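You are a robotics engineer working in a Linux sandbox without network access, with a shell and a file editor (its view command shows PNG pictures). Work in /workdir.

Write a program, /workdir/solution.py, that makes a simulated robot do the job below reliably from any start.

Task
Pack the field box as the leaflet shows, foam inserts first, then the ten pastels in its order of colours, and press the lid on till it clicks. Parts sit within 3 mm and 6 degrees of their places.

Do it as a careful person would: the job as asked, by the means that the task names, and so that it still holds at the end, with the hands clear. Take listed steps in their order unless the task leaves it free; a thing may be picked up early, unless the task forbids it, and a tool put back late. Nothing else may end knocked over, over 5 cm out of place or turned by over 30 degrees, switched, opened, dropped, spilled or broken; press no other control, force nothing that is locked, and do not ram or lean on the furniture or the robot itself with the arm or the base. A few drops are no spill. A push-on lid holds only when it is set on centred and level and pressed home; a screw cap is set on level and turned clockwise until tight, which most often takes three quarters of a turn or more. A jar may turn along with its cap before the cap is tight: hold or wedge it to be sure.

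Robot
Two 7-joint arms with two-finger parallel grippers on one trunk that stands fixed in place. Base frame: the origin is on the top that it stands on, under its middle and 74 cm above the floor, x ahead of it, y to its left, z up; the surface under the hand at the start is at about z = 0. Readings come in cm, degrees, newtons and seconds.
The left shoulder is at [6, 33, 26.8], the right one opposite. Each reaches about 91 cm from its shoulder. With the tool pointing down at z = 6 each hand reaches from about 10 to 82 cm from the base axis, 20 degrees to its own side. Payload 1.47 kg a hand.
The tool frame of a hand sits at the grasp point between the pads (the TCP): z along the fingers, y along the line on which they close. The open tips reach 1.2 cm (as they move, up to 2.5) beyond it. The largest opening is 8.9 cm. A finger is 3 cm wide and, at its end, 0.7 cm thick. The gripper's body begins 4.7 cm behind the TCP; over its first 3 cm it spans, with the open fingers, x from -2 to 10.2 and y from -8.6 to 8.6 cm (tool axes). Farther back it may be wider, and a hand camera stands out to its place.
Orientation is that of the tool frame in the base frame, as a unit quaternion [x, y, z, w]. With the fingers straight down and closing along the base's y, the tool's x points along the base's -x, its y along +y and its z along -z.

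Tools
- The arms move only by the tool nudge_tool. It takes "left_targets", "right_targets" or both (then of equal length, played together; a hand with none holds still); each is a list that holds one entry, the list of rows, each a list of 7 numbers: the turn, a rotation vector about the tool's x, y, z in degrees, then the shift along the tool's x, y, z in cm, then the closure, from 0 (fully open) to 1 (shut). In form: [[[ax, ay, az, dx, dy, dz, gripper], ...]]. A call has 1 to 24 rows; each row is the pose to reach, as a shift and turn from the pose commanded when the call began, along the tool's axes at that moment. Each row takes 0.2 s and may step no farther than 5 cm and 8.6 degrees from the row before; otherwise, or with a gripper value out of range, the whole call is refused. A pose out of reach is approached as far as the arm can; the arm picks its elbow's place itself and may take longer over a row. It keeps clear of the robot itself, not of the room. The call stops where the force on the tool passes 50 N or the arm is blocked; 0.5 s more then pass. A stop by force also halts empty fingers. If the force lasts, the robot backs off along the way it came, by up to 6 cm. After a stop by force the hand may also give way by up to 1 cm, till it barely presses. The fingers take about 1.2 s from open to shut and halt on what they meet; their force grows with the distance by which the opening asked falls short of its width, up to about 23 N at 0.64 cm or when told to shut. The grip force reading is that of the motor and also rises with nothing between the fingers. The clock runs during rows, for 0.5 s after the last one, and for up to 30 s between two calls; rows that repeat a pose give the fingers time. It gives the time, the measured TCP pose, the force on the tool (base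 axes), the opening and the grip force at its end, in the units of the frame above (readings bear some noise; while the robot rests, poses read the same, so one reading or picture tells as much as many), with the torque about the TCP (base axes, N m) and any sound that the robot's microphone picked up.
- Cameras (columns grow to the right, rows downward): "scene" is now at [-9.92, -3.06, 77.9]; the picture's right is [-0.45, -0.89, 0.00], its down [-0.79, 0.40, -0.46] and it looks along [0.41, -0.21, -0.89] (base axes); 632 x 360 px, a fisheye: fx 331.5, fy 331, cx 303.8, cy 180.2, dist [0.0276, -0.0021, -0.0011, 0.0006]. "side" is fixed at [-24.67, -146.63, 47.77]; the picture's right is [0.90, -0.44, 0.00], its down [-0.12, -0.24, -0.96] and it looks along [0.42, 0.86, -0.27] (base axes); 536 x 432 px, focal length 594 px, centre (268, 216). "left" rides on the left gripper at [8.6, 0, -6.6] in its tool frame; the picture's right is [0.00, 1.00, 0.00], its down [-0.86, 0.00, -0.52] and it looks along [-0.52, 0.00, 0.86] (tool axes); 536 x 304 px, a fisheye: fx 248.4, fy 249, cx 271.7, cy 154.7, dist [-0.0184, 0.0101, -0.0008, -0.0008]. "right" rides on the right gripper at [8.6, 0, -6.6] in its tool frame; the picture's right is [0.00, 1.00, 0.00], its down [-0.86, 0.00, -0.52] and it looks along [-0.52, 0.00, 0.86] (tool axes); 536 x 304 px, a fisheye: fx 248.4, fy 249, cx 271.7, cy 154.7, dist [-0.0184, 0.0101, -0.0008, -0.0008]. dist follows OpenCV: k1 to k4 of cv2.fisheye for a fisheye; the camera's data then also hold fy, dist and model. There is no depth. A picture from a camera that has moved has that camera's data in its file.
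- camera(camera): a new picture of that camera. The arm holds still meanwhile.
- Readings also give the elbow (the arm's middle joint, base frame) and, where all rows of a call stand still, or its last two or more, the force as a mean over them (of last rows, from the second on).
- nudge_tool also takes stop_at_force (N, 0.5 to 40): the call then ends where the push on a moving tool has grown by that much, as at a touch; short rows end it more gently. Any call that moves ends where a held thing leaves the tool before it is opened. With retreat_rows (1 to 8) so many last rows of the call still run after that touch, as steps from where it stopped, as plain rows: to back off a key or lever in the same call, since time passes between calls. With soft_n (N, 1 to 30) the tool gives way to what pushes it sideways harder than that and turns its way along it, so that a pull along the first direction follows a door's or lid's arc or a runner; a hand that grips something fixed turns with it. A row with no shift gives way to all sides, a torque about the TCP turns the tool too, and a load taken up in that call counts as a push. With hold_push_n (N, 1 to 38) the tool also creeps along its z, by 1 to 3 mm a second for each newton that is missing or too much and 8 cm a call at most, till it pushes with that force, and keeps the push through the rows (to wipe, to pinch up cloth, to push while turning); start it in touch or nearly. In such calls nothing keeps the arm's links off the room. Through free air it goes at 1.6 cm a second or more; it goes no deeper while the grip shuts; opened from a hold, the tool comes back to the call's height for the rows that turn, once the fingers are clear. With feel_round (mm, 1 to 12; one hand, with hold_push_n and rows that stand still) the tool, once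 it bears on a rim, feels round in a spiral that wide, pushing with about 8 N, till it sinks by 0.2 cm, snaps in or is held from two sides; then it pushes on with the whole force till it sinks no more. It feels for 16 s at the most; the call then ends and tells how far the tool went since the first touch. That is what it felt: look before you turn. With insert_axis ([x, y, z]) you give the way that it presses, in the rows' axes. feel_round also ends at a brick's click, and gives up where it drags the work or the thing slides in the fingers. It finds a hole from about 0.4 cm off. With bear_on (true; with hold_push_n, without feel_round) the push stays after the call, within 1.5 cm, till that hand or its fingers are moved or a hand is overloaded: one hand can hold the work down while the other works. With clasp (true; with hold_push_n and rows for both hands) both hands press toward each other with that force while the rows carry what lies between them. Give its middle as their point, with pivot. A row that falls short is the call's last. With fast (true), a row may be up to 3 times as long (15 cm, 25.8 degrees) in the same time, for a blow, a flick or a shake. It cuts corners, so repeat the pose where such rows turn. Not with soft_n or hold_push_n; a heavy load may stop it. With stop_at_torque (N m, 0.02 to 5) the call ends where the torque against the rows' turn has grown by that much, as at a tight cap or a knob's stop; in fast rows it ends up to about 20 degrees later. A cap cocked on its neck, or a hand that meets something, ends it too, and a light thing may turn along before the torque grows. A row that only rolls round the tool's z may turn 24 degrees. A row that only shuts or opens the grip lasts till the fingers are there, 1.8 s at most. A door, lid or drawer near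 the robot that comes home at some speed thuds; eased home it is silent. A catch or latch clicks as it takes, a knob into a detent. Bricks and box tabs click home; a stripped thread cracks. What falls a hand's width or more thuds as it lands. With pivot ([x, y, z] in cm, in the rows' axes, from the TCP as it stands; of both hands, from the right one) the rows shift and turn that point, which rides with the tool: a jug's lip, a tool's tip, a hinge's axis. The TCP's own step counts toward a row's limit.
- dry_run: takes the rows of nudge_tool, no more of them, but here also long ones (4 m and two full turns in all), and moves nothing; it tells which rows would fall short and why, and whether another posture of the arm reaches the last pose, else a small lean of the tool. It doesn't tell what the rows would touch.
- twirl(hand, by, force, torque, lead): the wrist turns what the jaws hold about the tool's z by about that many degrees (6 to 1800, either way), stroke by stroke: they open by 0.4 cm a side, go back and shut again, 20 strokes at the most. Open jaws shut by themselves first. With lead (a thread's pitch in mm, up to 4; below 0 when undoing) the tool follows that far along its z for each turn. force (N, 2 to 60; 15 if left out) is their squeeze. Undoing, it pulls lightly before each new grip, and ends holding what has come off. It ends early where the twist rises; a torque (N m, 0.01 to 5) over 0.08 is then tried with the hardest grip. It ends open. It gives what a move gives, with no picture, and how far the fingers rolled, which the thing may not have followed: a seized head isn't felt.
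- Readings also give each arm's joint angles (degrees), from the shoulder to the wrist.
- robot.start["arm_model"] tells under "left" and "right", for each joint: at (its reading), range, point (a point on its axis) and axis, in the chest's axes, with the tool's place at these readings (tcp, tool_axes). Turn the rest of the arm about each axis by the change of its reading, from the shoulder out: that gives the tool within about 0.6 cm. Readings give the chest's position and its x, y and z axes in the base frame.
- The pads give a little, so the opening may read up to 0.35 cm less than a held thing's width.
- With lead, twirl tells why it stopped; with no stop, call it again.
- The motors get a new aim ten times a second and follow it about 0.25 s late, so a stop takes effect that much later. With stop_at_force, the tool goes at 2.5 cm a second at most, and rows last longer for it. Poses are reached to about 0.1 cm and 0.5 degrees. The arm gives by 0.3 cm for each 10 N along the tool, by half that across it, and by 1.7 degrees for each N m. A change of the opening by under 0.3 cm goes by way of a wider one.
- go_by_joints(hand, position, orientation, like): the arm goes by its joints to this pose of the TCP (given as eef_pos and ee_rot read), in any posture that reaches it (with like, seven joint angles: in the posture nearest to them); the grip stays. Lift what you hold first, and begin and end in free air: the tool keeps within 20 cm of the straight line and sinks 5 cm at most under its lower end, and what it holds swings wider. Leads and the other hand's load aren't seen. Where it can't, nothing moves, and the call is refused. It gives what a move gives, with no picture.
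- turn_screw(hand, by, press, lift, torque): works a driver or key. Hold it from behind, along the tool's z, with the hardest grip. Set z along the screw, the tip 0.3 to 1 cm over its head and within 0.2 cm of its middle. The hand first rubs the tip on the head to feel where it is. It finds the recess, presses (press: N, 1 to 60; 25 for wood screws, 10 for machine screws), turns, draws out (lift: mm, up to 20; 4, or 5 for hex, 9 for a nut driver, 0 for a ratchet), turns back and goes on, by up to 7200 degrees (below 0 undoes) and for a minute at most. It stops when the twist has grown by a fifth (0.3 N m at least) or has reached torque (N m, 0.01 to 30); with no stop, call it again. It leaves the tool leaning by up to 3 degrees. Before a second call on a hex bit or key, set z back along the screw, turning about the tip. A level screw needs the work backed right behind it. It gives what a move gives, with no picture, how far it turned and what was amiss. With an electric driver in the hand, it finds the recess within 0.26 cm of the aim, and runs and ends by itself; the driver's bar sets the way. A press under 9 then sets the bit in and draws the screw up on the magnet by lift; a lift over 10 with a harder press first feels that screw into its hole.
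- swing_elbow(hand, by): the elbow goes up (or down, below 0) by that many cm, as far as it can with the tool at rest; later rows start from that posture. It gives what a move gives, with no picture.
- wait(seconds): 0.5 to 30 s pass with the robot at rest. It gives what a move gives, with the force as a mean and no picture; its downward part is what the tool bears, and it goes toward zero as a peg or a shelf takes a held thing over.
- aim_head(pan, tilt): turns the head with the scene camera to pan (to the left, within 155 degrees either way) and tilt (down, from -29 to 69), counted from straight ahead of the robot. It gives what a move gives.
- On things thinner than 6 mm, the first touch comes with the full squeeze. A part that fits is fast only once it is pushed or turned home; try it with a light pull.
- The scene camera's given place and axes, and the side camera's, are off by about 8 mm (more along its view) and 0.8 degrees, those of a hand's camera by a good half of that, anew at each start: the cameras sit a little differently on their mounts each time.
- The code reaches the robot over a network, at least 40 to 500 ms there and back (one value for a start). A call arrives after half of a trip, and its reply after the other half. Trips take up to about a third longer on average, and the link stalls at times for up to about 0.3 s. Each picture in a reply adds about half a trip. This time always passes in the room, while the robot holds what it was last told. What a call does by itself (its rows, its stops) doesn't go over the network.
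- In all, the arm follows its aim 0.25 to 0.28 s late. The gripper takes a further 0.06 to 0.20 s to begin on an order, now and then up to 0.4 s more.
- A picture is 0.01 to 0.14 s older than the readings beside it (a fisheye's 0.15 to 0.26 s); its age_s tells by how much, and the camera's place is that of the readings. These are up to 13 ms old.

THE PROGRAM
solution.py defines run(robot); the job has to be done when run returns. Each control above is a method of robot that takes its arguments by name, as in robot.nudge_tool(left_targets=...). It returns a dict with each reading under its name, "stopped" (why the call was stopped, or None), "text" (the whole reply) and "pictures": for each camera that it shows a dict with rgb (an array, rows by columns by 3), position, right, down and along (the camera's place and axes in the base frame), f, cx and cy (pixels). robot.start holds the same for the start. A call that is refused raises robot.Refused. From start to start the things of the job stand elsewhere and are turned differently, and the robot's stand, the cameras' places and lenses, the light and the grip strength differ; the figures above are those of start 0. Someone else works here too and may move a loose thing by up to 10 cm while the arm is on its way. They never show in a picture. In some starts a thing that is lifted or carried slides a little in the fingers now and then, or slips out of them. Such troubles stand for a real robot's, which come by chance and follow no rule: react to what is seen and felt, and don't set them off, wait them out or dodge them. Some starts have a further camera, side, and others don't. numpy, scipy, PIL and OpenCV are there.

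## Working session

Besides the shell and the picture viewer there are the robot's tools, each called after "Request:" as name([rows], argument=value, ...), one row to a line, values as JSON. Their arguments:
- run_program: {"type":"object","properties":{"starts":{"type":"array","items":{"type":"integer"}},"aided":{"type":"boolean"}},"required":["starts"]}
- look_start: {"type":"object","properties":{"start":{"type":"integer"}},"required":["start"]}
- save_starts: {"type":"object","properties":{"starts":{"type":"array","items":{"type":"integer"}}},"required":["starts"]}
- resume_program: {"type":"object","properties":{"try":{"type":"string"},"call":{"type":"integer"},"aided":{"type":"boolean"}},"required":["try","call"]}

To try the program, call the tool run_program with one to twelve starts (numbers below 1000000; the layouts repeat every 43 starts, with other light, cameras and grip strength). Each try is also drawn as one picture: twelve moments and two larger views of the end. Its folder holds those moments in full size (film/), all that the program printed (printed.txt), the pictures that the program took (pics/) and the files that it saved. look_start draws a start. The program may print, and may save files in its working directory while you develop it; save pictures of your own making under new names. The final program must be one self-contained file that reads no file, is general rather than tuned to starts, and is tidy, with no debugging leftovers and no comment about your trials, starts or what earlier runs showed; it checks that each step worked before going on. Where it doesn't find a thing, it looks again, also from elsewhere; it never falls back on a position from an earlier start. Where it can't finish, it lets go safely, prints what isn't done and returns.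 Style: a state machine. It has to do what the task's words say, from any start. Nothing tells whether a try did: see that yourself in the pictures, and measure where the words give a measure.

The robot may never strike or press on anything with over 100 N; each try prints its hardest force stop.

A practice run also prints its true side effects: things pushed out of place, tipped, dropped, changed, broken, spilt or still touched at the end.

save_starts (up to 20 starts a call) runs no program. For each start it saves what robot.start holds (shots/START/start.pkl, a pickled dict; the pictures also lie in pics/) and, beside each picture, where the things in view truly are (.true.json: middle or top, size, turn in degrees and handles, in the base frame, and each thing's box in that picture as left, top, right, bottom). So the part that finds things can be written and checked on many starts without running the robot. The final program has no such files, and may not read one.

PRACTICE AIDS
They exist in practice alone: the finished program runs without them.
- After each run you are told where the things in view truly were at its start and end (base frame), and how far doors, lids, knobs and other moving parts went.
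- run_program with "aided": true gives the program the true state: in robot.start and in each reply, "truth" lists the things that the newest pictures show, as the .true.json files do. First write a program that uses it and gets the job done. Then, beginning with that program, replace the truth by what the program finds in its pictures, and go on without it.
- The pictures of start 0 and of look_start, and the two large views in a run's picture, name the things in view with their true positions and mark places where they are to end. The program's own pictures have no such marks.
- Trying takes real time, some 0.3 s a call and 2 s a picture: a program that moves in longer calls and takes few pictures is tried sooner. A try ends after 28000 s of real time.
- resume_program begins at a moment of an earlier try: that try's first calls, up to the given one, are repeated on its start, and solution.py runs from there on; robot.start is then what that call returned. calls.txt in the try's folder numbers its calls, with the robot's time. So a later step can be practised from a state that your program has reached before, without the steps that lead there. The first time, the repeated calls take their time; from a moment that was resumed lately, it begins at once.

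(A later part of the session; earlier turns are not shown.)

```bash
cd /workdir && cat parts/40_room.py parts/45_moves.py parts/50_find.py
```

```text
# ---------------------------------------------------------------------------
# Keeping clear: what stands where, and ways through it
# ---------------------------------------------------------------------------

class Room:
    """The table and what is known to stand on it."""

    TABLE = [[-200, 200, -200, 200, -50, 0]]
    HEAD_POST = [[-9, 7, -6, 6, 0, 11], [-20, 3, -3, 3, 0, 80]]
    ARM_BASE = [slab(13, 6, 0, 1.5), slab(6, 13, 0, 1.5), slab(10.4, 10.4, 0, 1.5), slab(9, 9, 0, 33)]
    LEAFLET_AND_STAND = [[0, 12, -21.3, 21.3, -1, 30.6]]
    WALL_PEGS_SHELF = [[35.5, 70, -200, 200, 0, 200], [27.5, 70, -200, 200, 40, 52], [12.5, 70, -200, 200, 69, 200]]
    OFF_TABLE = [[-200, -40, -200, 200, -1, 0.1], [-200, 200, -200, -70, -1, 0.1], [-200, 200, 60, 200, -1, 0.1]]
    GRIPPER = [[-4, 12, -10, 10, -32, 3]]
    RAILS = [slab(18, 0.8, 0, 1.8, (5.5, y)) for y in (19.5, 31.5)]

    def __init__(self, shoulders):
        self.bases = [shift(p[0], p[1]) for p in shoulders]
        self.box = self.board = self.leaflet = self.idle_hand = None
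        self.parts = []

    def obstacles(self, but, ground):
        things = [(pose(), self.HEAD_POST)] + [(T, self.ARM_BASE) for T in self.bases] + [(pose(), self.TABLE)] * ground
        if self.box is not None:
            things += [(self.box, BOX.solids), (self.board, self.RAILS), (self.board, self.WALL_PEGS_SHELF)]
            things += [(self.board, BOARD.solids)] * ground
        if self.leaflet is not None:
            things.append((self.leaflet, self.LEAFLET_AND_STAND))
        if self.idle_hand is not None:
            things.append((self.idle_hand, self.GRIPPER))
        return things + self.covers(but)

    def screens(self):
        """The tall things that may stand between the camera and the table."""
        things = [(pose(), self.HEAD_POST)] + [(T, self.ARM_BASE) for T in self.bases]
        if self.leaflet is not None:
            things += [(self.leaflet, self.LEAFLET_AND_STAND), (self.board, self.WALL_PEGS_SHELF[:1] + self.OFF_TABLE)]
        return things

    def move_box(self, T):
        """Notes the box's new pose; what is packed goes along."""
        for part in self.parts:
            if part.packed:
                part.pose = T @ inverse(self.box) @ part.pose
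        self.box = T

    def packed_covers(self, but):
        """The box and what is packed in it, which hide the edges of anything among them."""
        return [(self.box, BOX.solids)] + [(p.pose, p.solids) for p in self.parts if p.packed and p is not but]

    def covers(self, but=()):
        return [(part.pose, part.solids) for part in self.parts if part.pose is not None and part not in but]

    def clearance(self, points, radii=0.0, but=(), ground=True, far=6.0):
        """The least distance of each set of spheres (n x m x 3) from the obstacles, up to far."""
        least = np.full(points.shape[:-1], far + np.max(radii))
        for T, solids in self.obstacles(but, ground):
            solids = np.array(solids, float)
            local = apply(inverse(T), points)
            near = ((local > solids[:, 0::2].min(0) - least[..., None])
                    & (local < solids[:, 1::2].max(0) + least[..., None])).all(-1)
            least[near] = np.minimum(least[near], distance_to(solids, local[near]))
        return np.minimum((least - radii).min(-1), far)

    def hand_clearance(self, tools, opening, but=(), load=None):
        """The clearance of the gripper, and of the points of its load, at each tool pose."""
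        points, radii = hand_spheres(opening)
        if load is not None:
            points, radii = np.vstack([points, load]), np.r_[radii, np.zeros(len(load))]
        tools = np.array(tools)
        return self.clearance(np.einsum("nij,mj->nmi", tools[:, :3, :3], points) + tools[:, None, :3, 3], radii, but)

    def arm_clearance(self, chain, joints):
        """The clearance of the forearm and the wrist in each posture."""
        _, points, _ = chain.forward(joints)
        elbow, wrist, flange = points[:, 3], points[:, 4], points[:, 6]
        spheres = [elbow + share * (wrist - elbow) for share in np.linspace(0, 1, 7)] + [flange]
        return self.clearance(np.stack(spheres, 1), 5.5)

    def holder_of(self, part):
        """The packed insert in which a pastel belongs."""
        if part.kind == "pastel":
            return next((p for p in self.parts if p.kind == "insert" and p.packed
                         and p.place[0, 3] == part.place[0, 3]), None)
        return None

    def place_of(self, part):
        """Where the part is to end; a pastel's place goes with its insert."""
        holder = self.holder_of(part)
        if holder is None:
            return self.box @ part.place
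        yaw = yaw_of(self.box) + wrap(yaw_of(holder.pose) - yaw_of(self.box), 180)
        return flat(*holder.pose[:2, 3], holder.place[2, 3], yaw) @ inverse(holder.place) @ part.place

    def is_in_place(self, part, T):
        gaps = [gap(T @ turn("z", yaw), self.place_of(part)) for yaw in (0, 180)]
        return any(distance < 0.35 and angle < 5 for distance, angle in gaps)

    def flat_level(self, T, hull):
        """The height of the ground under a part at pose T, or None where it would cross the board's edge."""
        sole = apply(inverse(self.board) @ T, np.linspace(corners(hull)[[0, 2, 6, 4]], corners(hull)[[2, 6, 4, 0]], 7))
        inside = np.minimum(BOARD.hull[1] - np.abs(sole[..., 0]), BOARD.hull[3] - np.abs(sole[..., 1]))
        return BOARD_TOP if inside.min() > 0.3 else 0.0 if inside.max() < -2 else None

    def levels_near(self, T):
        """The heights of the surfaces on which a part near this place may lie."""
        board, box = (apply(inverse(place), T[:3, 3]) * [1, 1, 0] for place in (self.board, self.box))
        inside = min(BOARD.hull[1] - abs(board[0]), BOARD.hull[3] - abs(board[1]))
        in_box = distance_to(BOX.hull, box + 2 * UP) < 1.5
        at_rails = distance_to(self.RAILS, board + UP) < 7
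        levels = ((0.0, inside < 2), (BOARD_TOP, inside > -5), (self.RAILS[0][5], at_rails),
                  (BOX_FLOOR, in_box), (BOX_RIM - SLOT_DEPTH, in_box), (BOX_RIM, in_box))
        return [level for level, possible in levels if possible]

    def support(self, T, hull, level):
        """How a part at pose T would lie flat at this level: 2 squarely, 1 overhanging, 0 not at all."""
        sole = apply(inverse(self.board) @ T, corners(hull)[::2])
        sole = np.vstack([np.linspace(a, b, 7) for a, b in itertools.combinations(sole, 2)])
        inside = np.minimum(BOARD.hull[1] - np.abs(sole[:, 0]), BOARD.hull[3] - np.abs(sole[:, 1]))
        if distance_to(BOX.hull, apply(inverse(self.box) @ self.board, sole * [1, 1, 0] + 2 * UP)).min() < -0.5:
            return int(level >= BOX_FLOOR)
        if distance_to(self.RAILS, sole * [1, 1, 0] + UP).min() < 1:
            return 1
        if level > BOARD_TOP:
            return 0
        if level == 0:
            return 2 if inside.max() < -0.4 else int(inside.max() < 0.15)
        return 2 if np.median(inside) > 0.8 else int(np.median(inside) > -0.1)


def plan_way(room, hand, goal, joints, load=None, but=(), margin=1.2):
    """Waypoints to the goal that follow the joints' own way, as low as keeps everything clear."""
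    start, chain = hand.aim, hand.chain
    count = int(max(2, np.abs(joints - hand.joints).max() / 6, gap(start, goal)[0] / 3, gap(start, goal)[1] / 6)) + 1
    shares = np.linspace(0, 1, count + 1)
    seeds = hand.joints + shares[:, None] * (joints - hand.joints)
    way = chain.forward(seeds)[0]
    way[0], way[-1] = start, goal
    level = start[2, 3] + shares * (goal[2, 3] - start[2, 3])
    opening = max(hand.opening, hand.WIDEST * (1 - hand.closure)) if load is None else hand.opening
    needed = min(margin, room.hand_clearance([start, goal], opening, but, load).min() - 0.1)
    for floor in (0, 9, 11, 14, 18, 23, 29, 36):
        raised = way.copy()
        raised[:, 2, 3] = np.maximum(level, floor)
        postures, reached = chain.solve(raised, seeds, margin=0.5, rounds=15)
        poses = [blend(start, raised[0], 0.5), *raised, blend(raised[-1], goal, 0.5)]
        if (reached[1:-1].all() and room.hand_clearance(poses, opening, but, load).min() >= needed
                and room.arm_clearance(chain, postures[1:-1]).min() > 0.5):
            return [T for T in raised if gap(T, start)[0] + gap(T, start)[1] > 0.01] + [goal]
    return None


class Pilot:
    """Takes the working hand through the room to where it is wanted."""

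    HIGH = 38.0

    def __init__(self, hand, room):
        self.hand, self.room = hand, room

    def feasible(self, tools, opening, margin, but=(), load=None):
        """The posture for each tool pose, and whether it is in reach and clear by the margin."""
        joints, good = self.hand.chain.solve(tools)
        good &= self.room.hand_clearance(tools, opening, but, load) >= margin
        return joints, good & (self.room.arm_clearance(self.hand.chain, joints) > 0.5)

    def travel(self, goal, load=None, but=()):
        """Moves to the goal through free air and tells whether it got there."""
        hand = self.hand
        joints, reached = hand.chain.solve(goal)
        if not reached[0]:
            return False
        for _ in range(2):
            way = plan_way(self.room, hand, goal, joints[0], load, but)
            if way and not hand.follow(way):
                return True
            hand.rest()
            if hand.lost_load or not self.change_posture(goal):
                break
        return False

    def change_posture(self, goal):
        """Rises well above everything and goes by the joints to a plain posture on the goal's side."""
        hand = self.hand
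        outward = hand.aim[:2, 3] - hand.chain.shoulder[:2]
        outward *= np.clip(38 / np.linalg.norm(outward), 0.85, 1.5) - 1
        lifted = at_height(hand.aim, max(hand.aim[2, 3], 14))
        hand.follow([lifted, at_height(shift(*outward) @ lifted, max(lifted[2, 3], self.HIGH - 8))])
        outward = goal[:2, 3] - hand.chain.shoulder[:2]
        above = flat(*(hand.chain.shoulder[:2] + 35 * outward / np.linalg.norm(outward)), self.HIGH,
                     yaw_of(goal)) @ FINGERS_DOWN
        joints, reached = hand.chain.solve(above)
        return hand.pose[2, 3] > 20 and reached[0] and hand.go_by_joints(above, joints[0])

    def look_at(self, point, distance, yaw, pitch=31.0):
        """A picture of the point from that distance, with the hand as near that yaw and pitch as can be."""
        turns = sorted(itertools.product((0, 30, -30, 60, -60, 90, -90, 135, -135), (0, 15, -15, 30, -30, -45, -60)),
                       key=lambda t: abs(t[0]) / 2 + abs(t[1]))
        tools = []
        for more_yaw, more_pitch in turns:
            tool = turn("z", yaw + more_yaw) @ FINGERS_DOWN @ turn("y", pitch + more_pitch)
            camera = tool @ self.hand.lens.mount
            tools.append(shift(*(point - distance * camera[:3, 2] - camera[:3, 3])) @ tool)
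        _, good = self.feasible(tools, self.hand.WIDEST, 2.5)
        for index in np.flatnonzero(good)[:3]:
            if self.travel(tools[index]):
                return self.hand.look()
        return None

# ---------------------------------------------------------------------------
# Finding things
# ---------------------------------------------------------------------------

class Chart:
    """Pictures laid out flat on a level plane, in which rectangles of a colour are sought."""

    def __init__(self, views, room, centre, radius, z, cell=0.4):
        self.cell, self.grey = cell, views[0].lens.grey
        steps = np.arange(-radius, radius + cell / 2, cell)
        self.points = np.stack(np.meshgrid(centre[0] + steps, centre[1] + steps, [z], indexing="ij"), -1)[:, :, 0]
        points = self.points.reshape(-1, 3)
        self.colours, self.weights = [], []
        for view in views:
            seen = view.sees(points, border=1)
            ground = view.eye + (points - view.eye) * view.eye[2] / (view.eye[2] - z)
            for T, solids in room.screens():
                seen[seen] = ~hidden_by(solids, apply(inverse(T), view.eye), apply(inverse(T), ground[seen]))
            weight = seen * ((view.eye[2] - z) / np.linalg.norm(points - view.eye, axis=1)) ** 6
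            self.colours.append(view.colours(self.points))
            self.weights.append(weight.reshape(self.points.shape[:2]))

    def kernel(self, size, yaw, ring, offset):
        """Weights that take the mean around a rectangle from the mean inside it."""
        half = int((np.hypot(*size) / 2 + 1.5 * ring + abs(offset)) / self.cell) + 1
        x, y = np.mgrid[-half:half + 1, -half:half + 1] * self.cell
        c, s = np.cos(np.radians(yaw)), np.sin(np.radians(yaw))
        out = np.maximum(np.abs(c * x + s * y - offset) - size[0] / 2, np.abs(c * y - s * x) - size[1] / 2)
        inside = np.clip(0.5 - out / self.cell, 0, 1)
        around = np.clip(0.5 - (np.abs(out - ring) - ring / 2) / self.cell, 0, 1)
        return inside / inside.sum() - around / around.sum()

    def find(self, colour, rectangles, count, yaws=None, ring=0.9):
        """The best places for a pattern of rectangles (size, offset along x, sign), with their scores."""
        weight = np.sum(self.weights, 0)
        if not weight.any():
            return []
        like = sum(w * likeness(rgb, self.grey, colour) for rgb, w in zip(self.colours, self.weights))
        like = np.where(weight > 0, like / (weight + 1e-12), np.nan)
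        like = np.nan_to_num(like - np.nanmedian(like)).astype(np.float32)
        size = rectangles[0][0]
        yaws = np.arange(0, 180, 70 / max(size)) if yaws is None else yaws
        scores = np.array([sum(sign * cv2.filter2D(like, -1, self.kernel(size, yaw, ring, offset),
                                                   borderType=cv2.BORDER_CONSTANT)
                               for size, offset, sign in rectangles) for yaw in yaws])
        best, found = scores.max(0), []
        for _ in range(count):
            i, j = np.unravel_index(best.argmax(), best.shape)
            found.append((best[i, j], flat(*self.points[i, j], yaws[scores[:, i, j].argmax()])))
            local = apply(inverse(found[-1][1]), self.points)
            best[(np.abs(local[..., :2]) < 0.85 * np.array(size)).all(-1)] = -9
        return found


def along_sight(T, eye, z):
    """The pose T slid along the line of sight from the eye to the height z."""
    return pose(eye + (T[:3, 3] - eye) * (z - eye[2]) / (T[2, 3] - eye[2]), T[:3, :3])


FLAT = [1, 1, 0.01, 0.02, 0.02, 10]
FREE = [1, 1, 0.7, 12, 12, 10]


def find_box(view, room):
    """The rough pose of the wooden box on its grey board, or None."""
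    chart = Chart([view], room, view.eye, 60, BOX_LEDGE, cell=1.0)
    pattern = [((15.3, 21.9), 0, 1), ((30, 76), BOARD_FROM_BOX[0, 3], -1)]
    for score, T in chart.find("warm", pattern, 3, yaws=np.arange(-90, 90, 3), ring=2.0):
        T, match = fit([BOX_OUTLINE], [view.keyed("warm")], at_height(T, 0), [2, 2, 1, 0.1, 0.1, 5], MEDIUM)
        if score > 0.6 and match > 0.5:
            return along_sight(T, view.eye, 0)
    return None


def calibrate(views, box):
    """Finds the box's exact pose together with the camera's error and its picture of grey."""
    spread = [2, 2, 0.03, 0.05, 0.05, 4]
    box, _ = fit([BOX_OUTLINE], [view.keyed("warm") for view in views], box, spread, (24, 18) + COARSE[:-2],
                 calibrate=True)
    box, match = fit([BOX], views, box, spread, (4,) + FINE + FINE, calibrate=True)
    around = apply(box, [[x, y, BOARD_TOP] for x in np.arange(-10, 9) for y in (-14, -13, -12, 12)])
    views[0].lens.grey = np.median(np.vstack([view.colours(around[view.sees(around)]) for view in views]), 0)
    return box, match


def find_leaflet(views, box):
    """The pose of the leaflet's face, which leans back behind the box, or None."""
    face = box @ shift(11.3, 0, 0.5) @ turn("y", LEAFLET_LEAN)
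    across = np.arange(-40, 40.1, 0.5)
    points = apply(face, [[(0, y, z) for y in across] for z in np.arange(1, 12)])
    votes = np.zeros(len(across))
    for view in views:
        tint, _ = tint_and_level(view.colours(points), view.lens.grey)
        seen = view.sees(points.reshape(-1, 3)).reshape(points.shape[:2])
        votes += (seen * ((np.linalg.norm(tint, axis=-1) < 0.1) - 0.25)).sum(0)
    middle = across[np.argmax([votes[np.abs(across - y) < LEAFLET.hull[3]].sum() for y in across])]
    face, match = fit([LEAFLET], views, face @ shift(y=middle), [1, 2, 0.5, 2, 0.5, 1], (8, 6, 4, 3, 2))
    return face if match > 0.6 else None


def read_leaflet(views, face):
    """The ten colours in the order of the leaflet's view from above, or None."""
    swatches = apply(face, LEAFLET_SWATCHES)
    tints = [tint_and_level(view.colours(swatches), view.lens.grey)[0] for view in views if view.sees(swatches).all()]
    if not tints:
        return None
    printed = 0.7 * np.array([TINTS[colour] for colour in COLOURS])
    cost = np.linalg.norm(np.median(tints, 0)[:, None] - printed, axis=2)
    places, colours = linear_sum_assignment(cost ** 2)
    return [COLOURS[c] for c in colours] if cost[places, colours].max() < 0.45 else None


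def sightings(part, views, room, centre, radius, count):
    """The poses near the centre at which a part like this is seen, the best first."""
    size = part.outline.hull[1:4:2] * 2
    chart = Chart(views, room, centre, radius, part.outline.hull[5] - part.hull[4] + 0.7, 0.4 if radius > 20 else 0.25)
    found = []
    for score, rough in chart.find(part.colour, [(size, 0, 1)], count):
        seeing = sorted((view for view in views if view.sees(rough[None, :3, 3])[0]),
                        key=lambda view: np.linalg.norm(view.eye - rough[:3, 3]))
        if score > 0.25 and seeing:
            T, match = measure(part, seeing[:2], rough, room)
            found.append((min(score, 0.7) + match, T))
    return [T for merit, T in sorted(found, key=lambda pair: -pair[0]) if merit > 1.2]


def measure(part, views, rough, room):
    """The pose of a loose part near the rough one, and how well it matches the pictures."""
    nearest = min(views, key=lambda view: np.linalg.norm(view.eye - rough[:3, 3]))
    keyed = [view.keyed(part.colour) for view in views]
    covers = room.screens() + room.packed_covers(part)
    results = []
    for level in room.levels_near(rough):
        T = along_sight(rough, nearest.eye, level + part.outline.hull[5] - part.hull[4])
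        T = T @ shift(z=-part.outline.hull[5])
        for spread in (FLAT, FREE):
            rest, _ = fit([part.outline], keyed, T, spread, (12, 8, 5), covers)
            rest, match = fit(part.shapes, views, rest, spread, (4,) + FINE, covers)
            if spread is FLAT:
                favour = (-0.1, 0.06, 0.2)[room.support(rest, part.hull, level)]
            else:
                favour = -0.1 * (tilt_of(rest) * part.hull[1:4:2].max() < 14)
            results.append((match + favour, match, rest))
    _, match, T = max(results, key=lambda result: result[0])
    return T, match


def measure_hold(part, view, held, squeezed):
    """The part's pose in the tool frame: near the one expected if that matches, or else where it has slid."""
    results = []
    for along, up, swing, reaches, favour in ((0.1, 0.02, 0.3, FINE, 0.12), (0.25, 0.25, 3, (5, 4) + FINE, 0.05),
                                              (1, 1, 12, COARSE, 0)):
        swing /= 4 if part.kind == "lid" else 1
        spread = np.r_[np.where(squeezed, 0.06, (along, along, up)), np.where(squeezed, swing, 0.7)]
        T, match = fit(part.shapes, [view], view.tool @ held, spread, reaches)
        results.append((match + favour, T))
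    return inverse(view.tool) @ max(results, key=lambda result: result[0])[1]


def follow_box(view, room, covers=(), shape=BOX):
    """Corrects the poses of the box, which may slide, and of the inserts in it. Tells whether it was seen."""
    hiding = list(covers) + [(part.pose, part.solids) for part in room.parts if part.packed]
    keyed = [view.keyed("warm")]

    def refine(T):
        return fit([shape], [view], T, [0.15, 0.15, 0.01, 0.02, 0.02, 0.4], (4,) + FINE, hiding)

    def outline(T):
        return fit([BOX_OUTLINE], keyed, at_height(T, 0), [1, 1, 0.01, 0.02, 0.02, 3], (20, 14, 9, 6), covers)[0]

    fits = [refine(room.box), refine(outline(room.box))]
    if max(match for _, match in fits) < 0.6:
        chart = Chart([view], room, room.box[:3, 3], 28, BOX_RIM - 0.5, cell=0.5)
        yaws = yaw_of(room.box) + np.arange(-45, 46, 3)
        pattern = [((15.3, 21.9), 0, 1), ((12.2, 18.8), 0, -0.7)]
        fits += [refine(outline(T)) for score, T in chart.find("warm", pattern, 2, yaws) if score > 0.4]
    T, match = max(fits, key=lambda result: result[1])
    if match < 0.55:
        return False
    room.move_box(fits[0][0] if fits[0][1] > match - 0.04 else T)
    for insert in room.parts:
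        if insert.packed and insert.kind == "insert" and shape is BOX:
            hiding = list(covers) + room.packed_covers(insert)
            T, match = fit([INSERT_SLOTS], [view], insert.pose, [0.07, 0.07, 0.01, 0.02, 0.02, 0.2], FINE, hiding)
            if match > 0.6:
                insert.pose = T
    return True


def seated_pose(part, view, room):
    """The part's pose if the picture shows it sitting in its place, or else None."""
    place = room.place_of(part)
    shapes = [INSERT_SLOTS] if part.kind == "insert" else part.shapes
    T, match = fit(shapes, [view], place, [0.2, 0.2, 0.3, 5, 5, 3], (4,) + FINE, room.packed_covers(part))
    return flat(*T[:2, 3], place[2, 3], yaw_of(T)) if match > 0.6 and room.is_in_place(part, T) else None
```

```bash
cd /workdir && cat parts/55_plan.py parts/90_run.py
```

```text
# ---------------------------------------------------------------------------
# Choosing grasps and places
# ---------------------------------------------------------------------------

HOVER = 8.0


class Grasp:
    """A way to hold a part: the tool's pose in the part's frame.

    A part can be packed straight from a direct grasp; from any other it is set down and taken anew."""

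    def __init__(self, tip, yaw, pitch, width, opening, direct, cost):
        self.tool = (shift(*tip) @ turn("z", yaw) @ FINGERS_DOWN @ turn("y", pitch)
                     @ shift(z=-tip_reach(width)))
        self.width, self.opening, self.direct, self.cost = width, opening, direct, cost
        self.squeezed = np.abs(self.tool[:3, 1]) > 0.7

    def hold(self, lying):
        """The pose in the tool frame of a part that lay so, once the fingers have centred and squared it."""
        return inverse(self.tool) @ twist(untwist(self.tool @ lying) * np.r_[~self.squeezed, self.squeezed])


def dip(pitch):
    """How far a finger tip's corner lies under its middle when the hand leans."""
    return 1.5 * abs(np.sin(np.radians(pitch)))


def pastel_grasps():
    """Across its width or by its ends; a direct grasp leaves enough of it free to enter the slot."""
    for yaw, pitch, spare, slide, skew in itertools.product(
            (0, 180, 90, 270), range(-60, 61, 15), (1.6, 0.8), (0, 1.2, -1.2), (0, 20, -20)):
        across, direct = yaw % 180 == 0, abs(pitch) <= 15
        if (skew and (direct or spare < 1)) or (not across and (slide or skew)):
            continue
        width = 1.8 if across else 4.6
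        tip = (slide, 0, -0.9 + (0.65 if direct else 0.3) + dip(pitch))
        cost = abs(pitch) / 15 + 1.5 * (not across) + 2 * (1.6 - spare) + 1.5 * abs(slide) + abs(skew) / 5
        yield Grasp(tip, yaw + skew, pitch, width, width + spare + 0.07 * abs(skew), direct, cost)


def insert_grasps():
    """With the fingers in two of its slots, or else across its width."""
    for yaw, pitch, y in itertools.product((0, 180), (0, 12, -12), (0, 3.6, -3.6)):
        yield Grasp((0, y, 0.92 - SLOT_DEPTH + dip(pitch)), yaw, pitch, 5.2, 6.3, True, abs(pitch) / 4 + abs(y))
    for yaw, pitch, y in itertools.product((90, 270), range(-45, 46, 15), (0, 3.6, -3.6, 7.2, -7.2)):
        yield Grasp((0, y, -0.45 + dip(pitch)), yaw, pitch, 5.6, 7.2, False, abs(pitch) / 15 + abs(y) / 2)


def lid_grasps():
    """Across the bar of its handle."""
    for yaw, pitch in itertools.product((90, 270), (0, 15, -15, 30, -30)):
        yield Grasp((0, 0, 3.2 + dip(pitch)), yaw, pitch, 1.4, 4.0, True, abs(pitch) / 10)


def clear_of_ground(grasps, bottom):
    """Those grasps with which the part can be set down flat."""
    kept = []
    for grasp in grasps:
        points, radii = hand_spheres(grasp.opening)
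        if (apply(grasp.tool, points)[:, 2] - 1.2 * radii).min() > bottom + 0.2:
            kept.append(grasp)
    return kept


GRASPS = {"insert": clear_of_ground(insert_grasps(), -0.8), "pastel": clear_of_ground(pastel_grasps(), -0.9),
          "lid": clear_of_ground(lid_grasps(), 0)}


def strain(chain, joints):
    """A cost that grows as a posture nears the joints' limits, or is stretched or twisted."""
    spare = np.minimum(joints - chain.low, chain.high - joints)
    return (4 * (np.maximum(0, 1 - spare / 20) ** 2).sum(1) + np.maximum(0, 45 - joints[:, 3]) / 15
            + (joints[:, 2] / 25) ** 2 + (joints[:, 4] / 60) ** 2)


def packing_pose(pilot, part, held, opening):
    """Of the part's two poses in its place, the one that the hand reaches best with this hold, or None."""
    poses = [pilot.room.place_of(part) @ turn("z", yaw) for yaw in (0, 180)]
    tools = [shift(z=0.3) @ T @ inverse(held) for T in poses]
    joints, good = pilot.feasible(tools, opening, 0.05, but=[part])
    cost = strain(pilot.hand.chain, joints) + np.abs(joints[:, 6]) / 200 + 99 * ~good
    return poses[cost.argmin()] if good.any() else None


def choose_grasp(pilot, part):
    """The best grasp of the part where it lies, or None."""
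    grasps = [grasp for grasp in GRASPS[part.kind] if grasp not in part.bad_grasps]
    tools = np.array([part.pose @ grasp.tool for grasp in grasps])
    joints, good = pilot.hand.chain.solve(tools)
    cost = np.array([grasp.cost + 12 * (not grasp.direct) for grasp in grasps]) + strain(pilot.hand.chain, joints)
    best = np.inf, None
    for index in sorted(np.flatnonzero(good), key=lambda index: cost[index]):
        if cost[index] > best[0]:
            break
        grasp, approach = grasps[index], [tools[index] @ shift(z=-back) for back in (0, 1.5, 3, 5, HOVER)]
        clearance = pilot.room.hand_clearance(approach, grasp.opening, but=[part]).min()
        total = cost[index] + 12 * max(0, 0.5 - clearance)
        if (clearance > 0.12 and total < best[0]
                and pilot.feasible(approach[::4], grasp.opening, 0, but=[part])[1].all()
                and (not grasp.direct or packing_pose(pilot, part, inverse(grasp.tool), grasp.width + 0.6) is not None)):
            best = total, grasp
    return best[1]


def free_spot(pilot, part, held, opening):
    """A pose on flat, free ground from which the part is easy to take anew, or None."""
    room, hand, hull = pilot.room, pilot.hand, part.hull
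    spots = []
    for x, y, yaw in itertools.product(np.arange(-30, 8, 3), np.arange(-48, 31, 3), range(0, 360, 30)):
        T = room.box @ flat(x, y, 0, yaw)
        level = room.flat_level(T, hull) if 27 < np.linalg.norm(T[:2, 3] - hand.chain.shoulder[:2]) < 62 else None
        if level is not None:
            spots.append(at_height(T, level - hull[4]))
    spots = np.array(spots)
    sole = list(itertools.product(np.linspace(*hull[0:2], 5), np.linspace(*hull[2:4], int(hull[3]) + 2), [hull[4] + 1]))
    space = room.clearance(np.array([apply(T, sole) for T in spots]), but=[part], ground=False)
    tools = spots @ inverse(held)
    cost = (np.linalg.norm(spots[:, :2, 3] - hand.pose[:2, 3], axis=1) + 15 * np.maximum(0, 3.5 - space)
            + [abs(wrap(yaw_of(tool) - yaw_of(hand.pose))) / 10 for tool in tools])
    best = [index for index in cost.argsort() if space[index] > 1.0][:400]
    if not best:
        return None
    joints, good = pilot.feasible(shift(z=0.4) @ tools[best], opening, 0.1, but=[part])
    good &= pilot.feasible(shift(z=5) @ tools[best], opening, 0.1, but=[part])[1]
    return spots[best][np.argmin(cost[best] + 10 * strain(hand.chain, joints) + 999 * ~good)] if good.any() else None


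class HoleSearch:
    """Where a hole may be, around where it was seen, given the places at which the part met its rim."""

    def __init__(self, tool):
        self.tool = tool
        steps = np.arange(-0.4, 0.41, 0.02)
        self.offsets = np.stack(np.meshgrid(steps, steps, indexing="ij"), -1)
        self.belief = (1 + (self.offsets ** 2).sum(-1) / 0.15 ** 2) ** -3

    def still_holds(self, tool):
        """Whether a new picture puts the hand where the first one did."""
        distance, angle = gap(at_height(self.tool, tool[2, 3]), tool)
        return distance < 0.2 and angle < 3

    def best(self):
        chance = ndimage.gaussian_filter(self.belief, 3.5, mode="constant")
        return self.offsets[np.unravel_index(chance.argmax(), chance.shape)]

    def missed(self, offset, contact):
        """The part stood at this offset and bore on the rim at the contact, in halves of its own size."""
        beyond = offset - self.offsets
        fits = (np.abs(beyond) < 0.09).all(-1)
        agrees = ((beyond * np.sign(contact) > 0.08) & (np.abs(contact) > 0.5)).any(-1)
        self.belief *= np.where(fits, 0.1, np.where(agrees, 1.0, 0.25))


def run(robot):
    Job(robot).run()
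```

```bash
cd /workdir && cat parts/60_job.py
```

```text
# ---------------------------------------------------------------------------
# The job, as a state machine: each state does one step and returns the next
# ---------------------------------------------------------------------------

class Job:
    BOX_VIEWS = ((0, 30, 20), (90, 25, 20), (0, 19, 0), (-90, 25, 20), (-150, 22, 0))    # yaw, distance, pitch
    SURVEY = ((-2, -32), (-18, -28), (-18, 0), (-8, 22))
    ATTEMPTS, MISSES = 8, 7
    CLICKS = ("snap", "click")

    def __init__(self, robot):
        self.hand, self.idle = Hand(robot, "right"), Hand(robot, "left")
        self.room = Room([self.hand.chain.shoulder, self.idle.chain.shoulder])
        self.pilot = Pilot(self.hand, self.room)
        self.views = []
        self.part = self.grasp = None
        self.held = None            # the held part's pose in the tool frame
        self.weight = 0.0
        self.target = self.search = None
        self.misses = 0
        self.contents_checked = False
        self.trouble = None

    def run(self):
        state = self.clear_the_view
        while state is not None:
            try:
                state = state()
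            except self.hand.robot.Refused as refusal:
                state = self.report if self.trouble else self.give_up(f"a move was refused ({refusal})")

    def give_up(self, trouble):
        self.trouble = trouble
        return self.finish

    # Getting to know the table

    def clear_the_view(self):
        """Draws the idle hand in toward its shoulder and raises the working one."""
        outward = self.idle.aim[:2, 3] - self.idle.chain.shoulder[:2]
        raised = at_height(self.idle.aim, 34)
        self.idle.follow([raised, shift(*outward * (27 / np.linalg.norm(outward) - 1)) @ raised])
        self.hand.follow([at_height(self.hand.aim, 32)])
        self.room.idle_hand = self.idle.pose
        return self.find_the_box

    def find_the_box(self):
        room = self.room
        for x, y in ((40, -22), (36, -38), (36, -8), (46, -30)):
            overview = self.pilot.look_at(np.array([x, y, 0.0]), 46, 0)
            room.box = overview and find_box(overview, room)
            if room.box is None:
                continue
            room.board, room.leaflet = room.box @ BOARD_FROM_BOX, find_leaflet([overview], room.box)
            self.swing_idle_hand_aside()
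            views = [self.pilot.look_at(apply(room.box, BOX_RIM * UP), distance, yaw_of(room.box) + yaw, pitch)
                     for yaw, distance, pitch in self.BOX_VIEWS]
            views = [view for view in views if view]
            room.box, match = calibrate(views, room.box) if views else (None, 0)
            if match > 0.75:
                room.board = room.box @ BOARD_FROM_BOX
                self.views = [overview] + views
                return self.read_the_leaflet
            self.hand.lens.error[:] = 0
            room.box = room.board = room.leaflet = None
        return self.give_up("the box was not found")

    def swing_idle_hand_aside(self):
        idle, room = self.idle, self.room
        axis = shift(*idle.chain.shoulder[:2])
        way = [axis @ turn("z", angle) @ inverse(axis) @ idle.aim for angle in range(10, 101, 10)]
        room.idle_hand = None
        if idle.pose[1, 3] < axis[1, 3] and Pilot(idle, room).feasible(way, idle.WIDEST, 5.0)[1].all():
            idle.follow(way)
        room.idle_hand = idle.pose

    def read_the_leaflet(self):
        room, views = self.room, self.views
        for y in (0, -12, 10, None):
            room.leaflet = find_leaflet(views, room.box)
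            colours = room.leaflet is not None and read_leaflet(views, room.leaflet)
            if colours:
                room.parts = packing_list(colours)
                return self.survey
            view = y is not None and self.pilot.look_at(apply(room.box, (8, y, 3)), 36, yaw_of(room.box), 40)
            views += [view] if view else []
        return self.give_up("the leaflet could not be read")

    def survey(self):
        """Looks over the whole table for the parts that are not packed, twice if one is missing."""
        room, views = self.room, []
        self.hand.open_to(self.hand.WIDEST)
        loose = [part for part in room.parts if not part.packed]
        for offset, yaw in ((0, 0), (7, 60), (-7, -60)):
            views += [self.pilot.look_at(apply(room.box, (x + offset, y - offset, 0)), 40, yaw_of(room.box) + yaw)
                      for x, y in self.SURVEY]
            views = [view for view in views if view]
            for part in loose:
                part.pose = None
            for part in loose:
                part.pose = self.spot(part, views, apply(room.box, (-8, -8, 0)), 56)
            if all(part.pose is not None for part in loose):
                break
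        return self.choose_part

    def spot(self, part, views, centre, radius):
        """Where the part is seen around the centre, leaving out its twin, or None."""
        twins = [p.pose for p in self.room.parts if p is not part and p.colour == part.colour and p.pose is not None]
        found = sightings(part, views, self.room, centre, radius, 2 + len(twins) + (radius > 20)) if views else []
        return next((T for T in found if all(gap(T, twin)[0] > 3 for twin in twins)), None)

    # Taking one part

    def choose_part(self):
        part = self.part = next((part for part in self.room.parts if not part.packed), None)
        if part is None:
            return self.finish
        if part.kind == "lid" and not self.contents_checked:
            return self.check_contents
        part.attempts += 1
        if part.attempts > self.ATTEMPTS:
            return self.give_up(f"the {part.name} could not be {'found' if part.pose is None else 'packed'}")
        return self.survey if part.pose is None else self.approach

    def approach(self):
        """Brings the open hand over the part and looks at it closely."""
        hand, part = self.hand, self.part
        for _ in range(8):
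            if part.kind != "lid" and self.room.is_in_place(part, part.pose):
                part.packed = True
                break
            self.grasp = grasp = choose_grasp(self.pilot, part)
            if grasp is None:
                part.bad_grasps.clear()
                return self.look_again
            hand.closure = 1 - grasp.opening / hand.WIDEST
            tool = part.pose @ grasp.tool
            if not (self.pilot.travel(tool @ shift(z=-HOVER)) and hand.reaches(tool)):
                part.bad_grasps.add(grasp)
                continue
            seen = self.spot(part, [hand.look()], part.pose[:3, 3], 6 + part.hull[3])
            if seen is None:
                return self.look_again
            part.pose = min((seen, seen @ turn("z", 180)), key=lambda T: gap(T, part.pose)[1])
            distance, angle = gap(tool, part.pose @ grasp.tool)
            if distance < 0.7 and angle < 7:
                return self.pick
        return self.choose_part

    def look_again(self):
        """Looks for the part from higher up, round the place where it was last."""
        hand, part = self.hand, self.part
        centre, part.pose = part.pose[:3, 3] * [1, 1, 0], None
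        hand.closure = 0
        view = self.pilot.look_at(centre, 30, yaw_of(self.room.box))
        if view and np.linalg.norm(centre - self.room.box[:3, 3]) < 20:
            follow_box(view, self.room)
        part.pose = view and self.spot(part, [view], centre, 13 + part.hull[3])
        return self.choose_part

    def pick(self):
        hand, part, grasp = self.hand, self.part, self.grasp
        tool, hover = part.pose @ grasp.tool, hand.aim
        touched = hand.touch(tool @ shift(z=-2.5), 6, step=0.5) or hand.touch(tool, 4, step=0.25)
        if touched and gap(hand.pose, tool)[0] > 0.35:
            part.bad_grasps.add(grasp)
        elif hand.grip(grasp.width):
            part.pose, self.held = None, grasp.hold(inverse(hand.pose) @ part.pose)
            part.bad_grasps.clear()
            self.search, self.misses = None, 0
            hand.follow([shift(z=3) @ hand.aim], step=1.0, hold=2)
            return self.dropped if hand.lost_load else self.carry if grasp.direct else self.set_down
        else:
            hand.open_to(grasp.opening)
        hand.follow([hover])
        return self.look_again

    def load(self):
        """Points of the held part's sole, in the tool frame."""
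        hull = self.part.hull
        sole = itertools.product(np.linspace(*hull[0:2], 5), np.linspace(*hull[2:4], 9), hull[4:5])
        return apply(self.held, list(sole))

    def look_in_hand(self):
        """Measures how the part sits in the fingers. Returns the picture, or None if the part is gone."""
        hand, part = self.hand, self.part
        view = hand.look()
        if hand.lost_load:
            return None
        self.weight = -hand.read("mean force")[2]
        self.held = measure_hold(part, view, self.held, self.grasp.squeezed)
        return view

    def dropped(self):
        """Opens the empty hand; the part is to be sought under it."""
        hand = self.hand
        self.part.pose, self.held = hand.pose @ self.held, None
        hand.follow([shift(z=5) @ hand.aim])
        hand.open_to(hand.WIDEST)
        return self.look_again

    def let_go(self, T, opening):
        """Leaves the part at T and draws the hand back to where it can see it."""
        self.hand.open_to(opening)
        self.part.pose, self.held = T, None
        self.hand.follow([shift(z=2) @ self.hand.aim], step=0.7)
        self.hand.follow([self.hand.aim @ shift(z=2 - HOVER)])

    def lower_and_let_go(self):
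        """Levels the held part and leaves it on whatever lies under it."""
        hand = self.hand
        here = hand.pose @ self.held
        level = flat(*here[:3, 3], yaw_of(here)) @ inverse(self.held)
        hand.follow([level])
        hand.touch(shift(z=-here[2, 3] - self.part.hull[4] - 0.5) @ level, 3, step=0.2)
        self.let_go(hand.pose @ self.held, self.grasp.opening)

    def set_down(self):
        """Lays the part on free ground, from where it can be taken with a direct grasp."""
        spot = free_spot(self.pilot, self.part, self.held, self.grasp.opening)
        if spot is not None:
            self.pilot.travel(shift(z=2.5) @ spot @ inverse(self.held), self.load())
        if not self.look_in_hand():
            return self.dropped
        self.lower_and_let_go()
        return self.choose_part

    # Putting it in its place

    def over_target(self):
        """The tool pose from which the held part and its place are seen together."""
        height = self.part.entry + (7 if self.part.kind == "lid" else 1.4)
        return shift(z=height) @ self.target @ inverse(self.held)

    def standing(self):
        """How high the held part stands over its place."""
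        return (self.hand.pose @ self.held)[2, 3] - self.target[2, 3]

    def carry(self):
        self.target = packing_pose(self.pilot, self.part, self.held, self.grasp.width)
        if self.target is not None and self.pilot.travel(self.over_target(), self.load()):
            return self.take_aim
        return self.dropped if self.hand.lost_load else self.set_down

    def take_aim(self):
        """Measures the hold and the place in one picture; looks from higher up if the box is not there."""
        hand, part = self.hand, self.part
        for rise in (0, 16):
            if rise:
                hand.follow([shift(z=rise) @ hand.aim])
            view = self.look_in_hand()
            if view is None:
                return self.dropped
            shape = BOX_THROUGH_LID if part.kind == "lid" else BOX
            if follow_box(view, self.room, [(view.tool @ self.held, part.opaque)], shape):
                break
        else:
            return self.set_down
        self.target = packing_pose(self.pilot, part, self.held, self.grasp.width)
        if self.target is None or self.misses >= self.MISSES:
            return self.set_down
        distance, angle = gap(hand.pose, self.over_target())
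        if distance > 1.5 or angle > 10:
            self.misses += 1
            return self.carry
        tool = self.target @ inverse(self.held)
        if self.search is None or not self.search.still_holds(tool):
            self.search = HoleSearch(tool)
        return self.insert

    def insert(self):
        """Lowers the part past the rim in small steps; where it is held up, notes on which side."""
        hand, part = self.hand, self.part
        hand.settle(shift(z=part.entry + 0.3) @ self.target @ shift(*self.search.best()) @ inverse(self.held))
        entered = not hand.lost_load and all(hand.step(z=-z)[2] + self.weight < 2.5 for z in (0.35, 0.12, 0.12, 0.15))
        if hand.lost_load:
            return self.dropped
        if entered:
            return self.press_lid if part.kind == "lid" else self.release
        offset = (inverse(self.target) @ hand.pose @ self.held)[:2, 3]
        self.search.missed(offset, self.contact_point() / part.hull[1:4:2])
        return self.withdraw

    def contact_point(self):
        """Where the held part bears on something, along the x and y of its place."""
        force, torque = self.hand.weigh()
        force[2] += self.weight
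        sole = apply(self.hand.pose @ self.held, self.part.hull[4] * UP)
        torque = torque + np.cross(self.hand.pose[:3, 3] - sole, force)
        return (np.cross(UP, torque) / max(force[2], 2.0) @ self.target[:3, :3])[:2]

    def withdraw(self):
        """Lifts the part straight out after a miss."""
        self.misses += 1
        self.hand.follow([at_height(self.hand.aim, self.over_target()[2, 3])], step=0.5)
        return self.take_aim

    def release(self):
        """Lowers the part as far as the fingers allow, and lets go."""
        rest = self.standing() - (0.25 if self.part.kind == "pastel" else 0.1)
        if rest > 0.1:
            self.hand.touch(shift(z=-rest) @ self.hand.aim, 6, step=0.15)
        self.let_go(self.target, self.grasp.width + 0.9)
        return self.check_part

    def check_part(self):
        """Looks whether the part sits in its place, if need be again from higher up."""
        part, room = self.part, self.room
        for near in (True, False):
            view = self.hand.look() if near else self.pilot.look_at(part.pose[:3, 3], 24, yaw_of(room.box), 15)
            if view and follow_box(view, room, [(part.pose, part.solids)]):
                seated = seated_pose(part, view, room)
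                if seated is not None:
                    part.packed, part.pose = True, seated
                    return self.choose_part
        return self.look_again

    # Closing the box

    def check_contents(self):
        """Looks over all pastels once more before the lid goes on; one that is in doubt is seen to again."""
        room = self.room
        self.contents_checked = True
        self.hand.closure = 0
        doubtful = [part for part in room.parts if part.kind == "pastel"]
        for yaw in (0, 90):
            view = doubtful and self.pilot.look_at(apply(room.box, BOX_RIM * UP), 25, yaw_of(room.box) + yaw, 15)
            if view and follow_box(view, room):
                doubtful = [part for part in doubtful if seated_pose(part, view, room) is None]
        for part in doubtful:
            part.packed, part.pose = False, None
        return self.choose_part

    def press_lid(self):
        """Presses the lid home till it clicks, giving way sideways so that the box stays where it is."""
        hand, force = self.hand, np.zeros(3)
        hand.heard = ""
        for _ in range(26):
            force = hand.step(*0.012 * force[:2], -0.14)
            stuck = force[2] > 10 and self.standing() > 0.35
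            if stuck or force[2] > 38 or any(sound in hand.heard for sound in self.CLICKS):
                break
        hand.follow([hand.pose], step=0.25, hold=2, slack=3.0)
        if not any(sound in hand.heard for sound in self.CLICKS):
            return self.withdraw
        self.let_go(self.target, self.grasp.opening)
        self.part.packed = True
        return self.choose_part

    def finish(self):
        """Lets go of anything that is still held and takes the hand clear."""
        if self.held is not None:
            self.lower_and_let_go()
        self.hand.follow([at_height(self.hand.aim, max(self.hand.aim[2, 3], 22))])
        return self.report

    def report(self):
        if self.trouble:
            left = ", ".join(part.name for part in self.room.parts if not part.packed) or "all parts"
            print(f"Not done: {self.trouble}. Still to be packed: {left}.")
        else:
            print("The box is packed and its lid has clicked home.")
        return None
```

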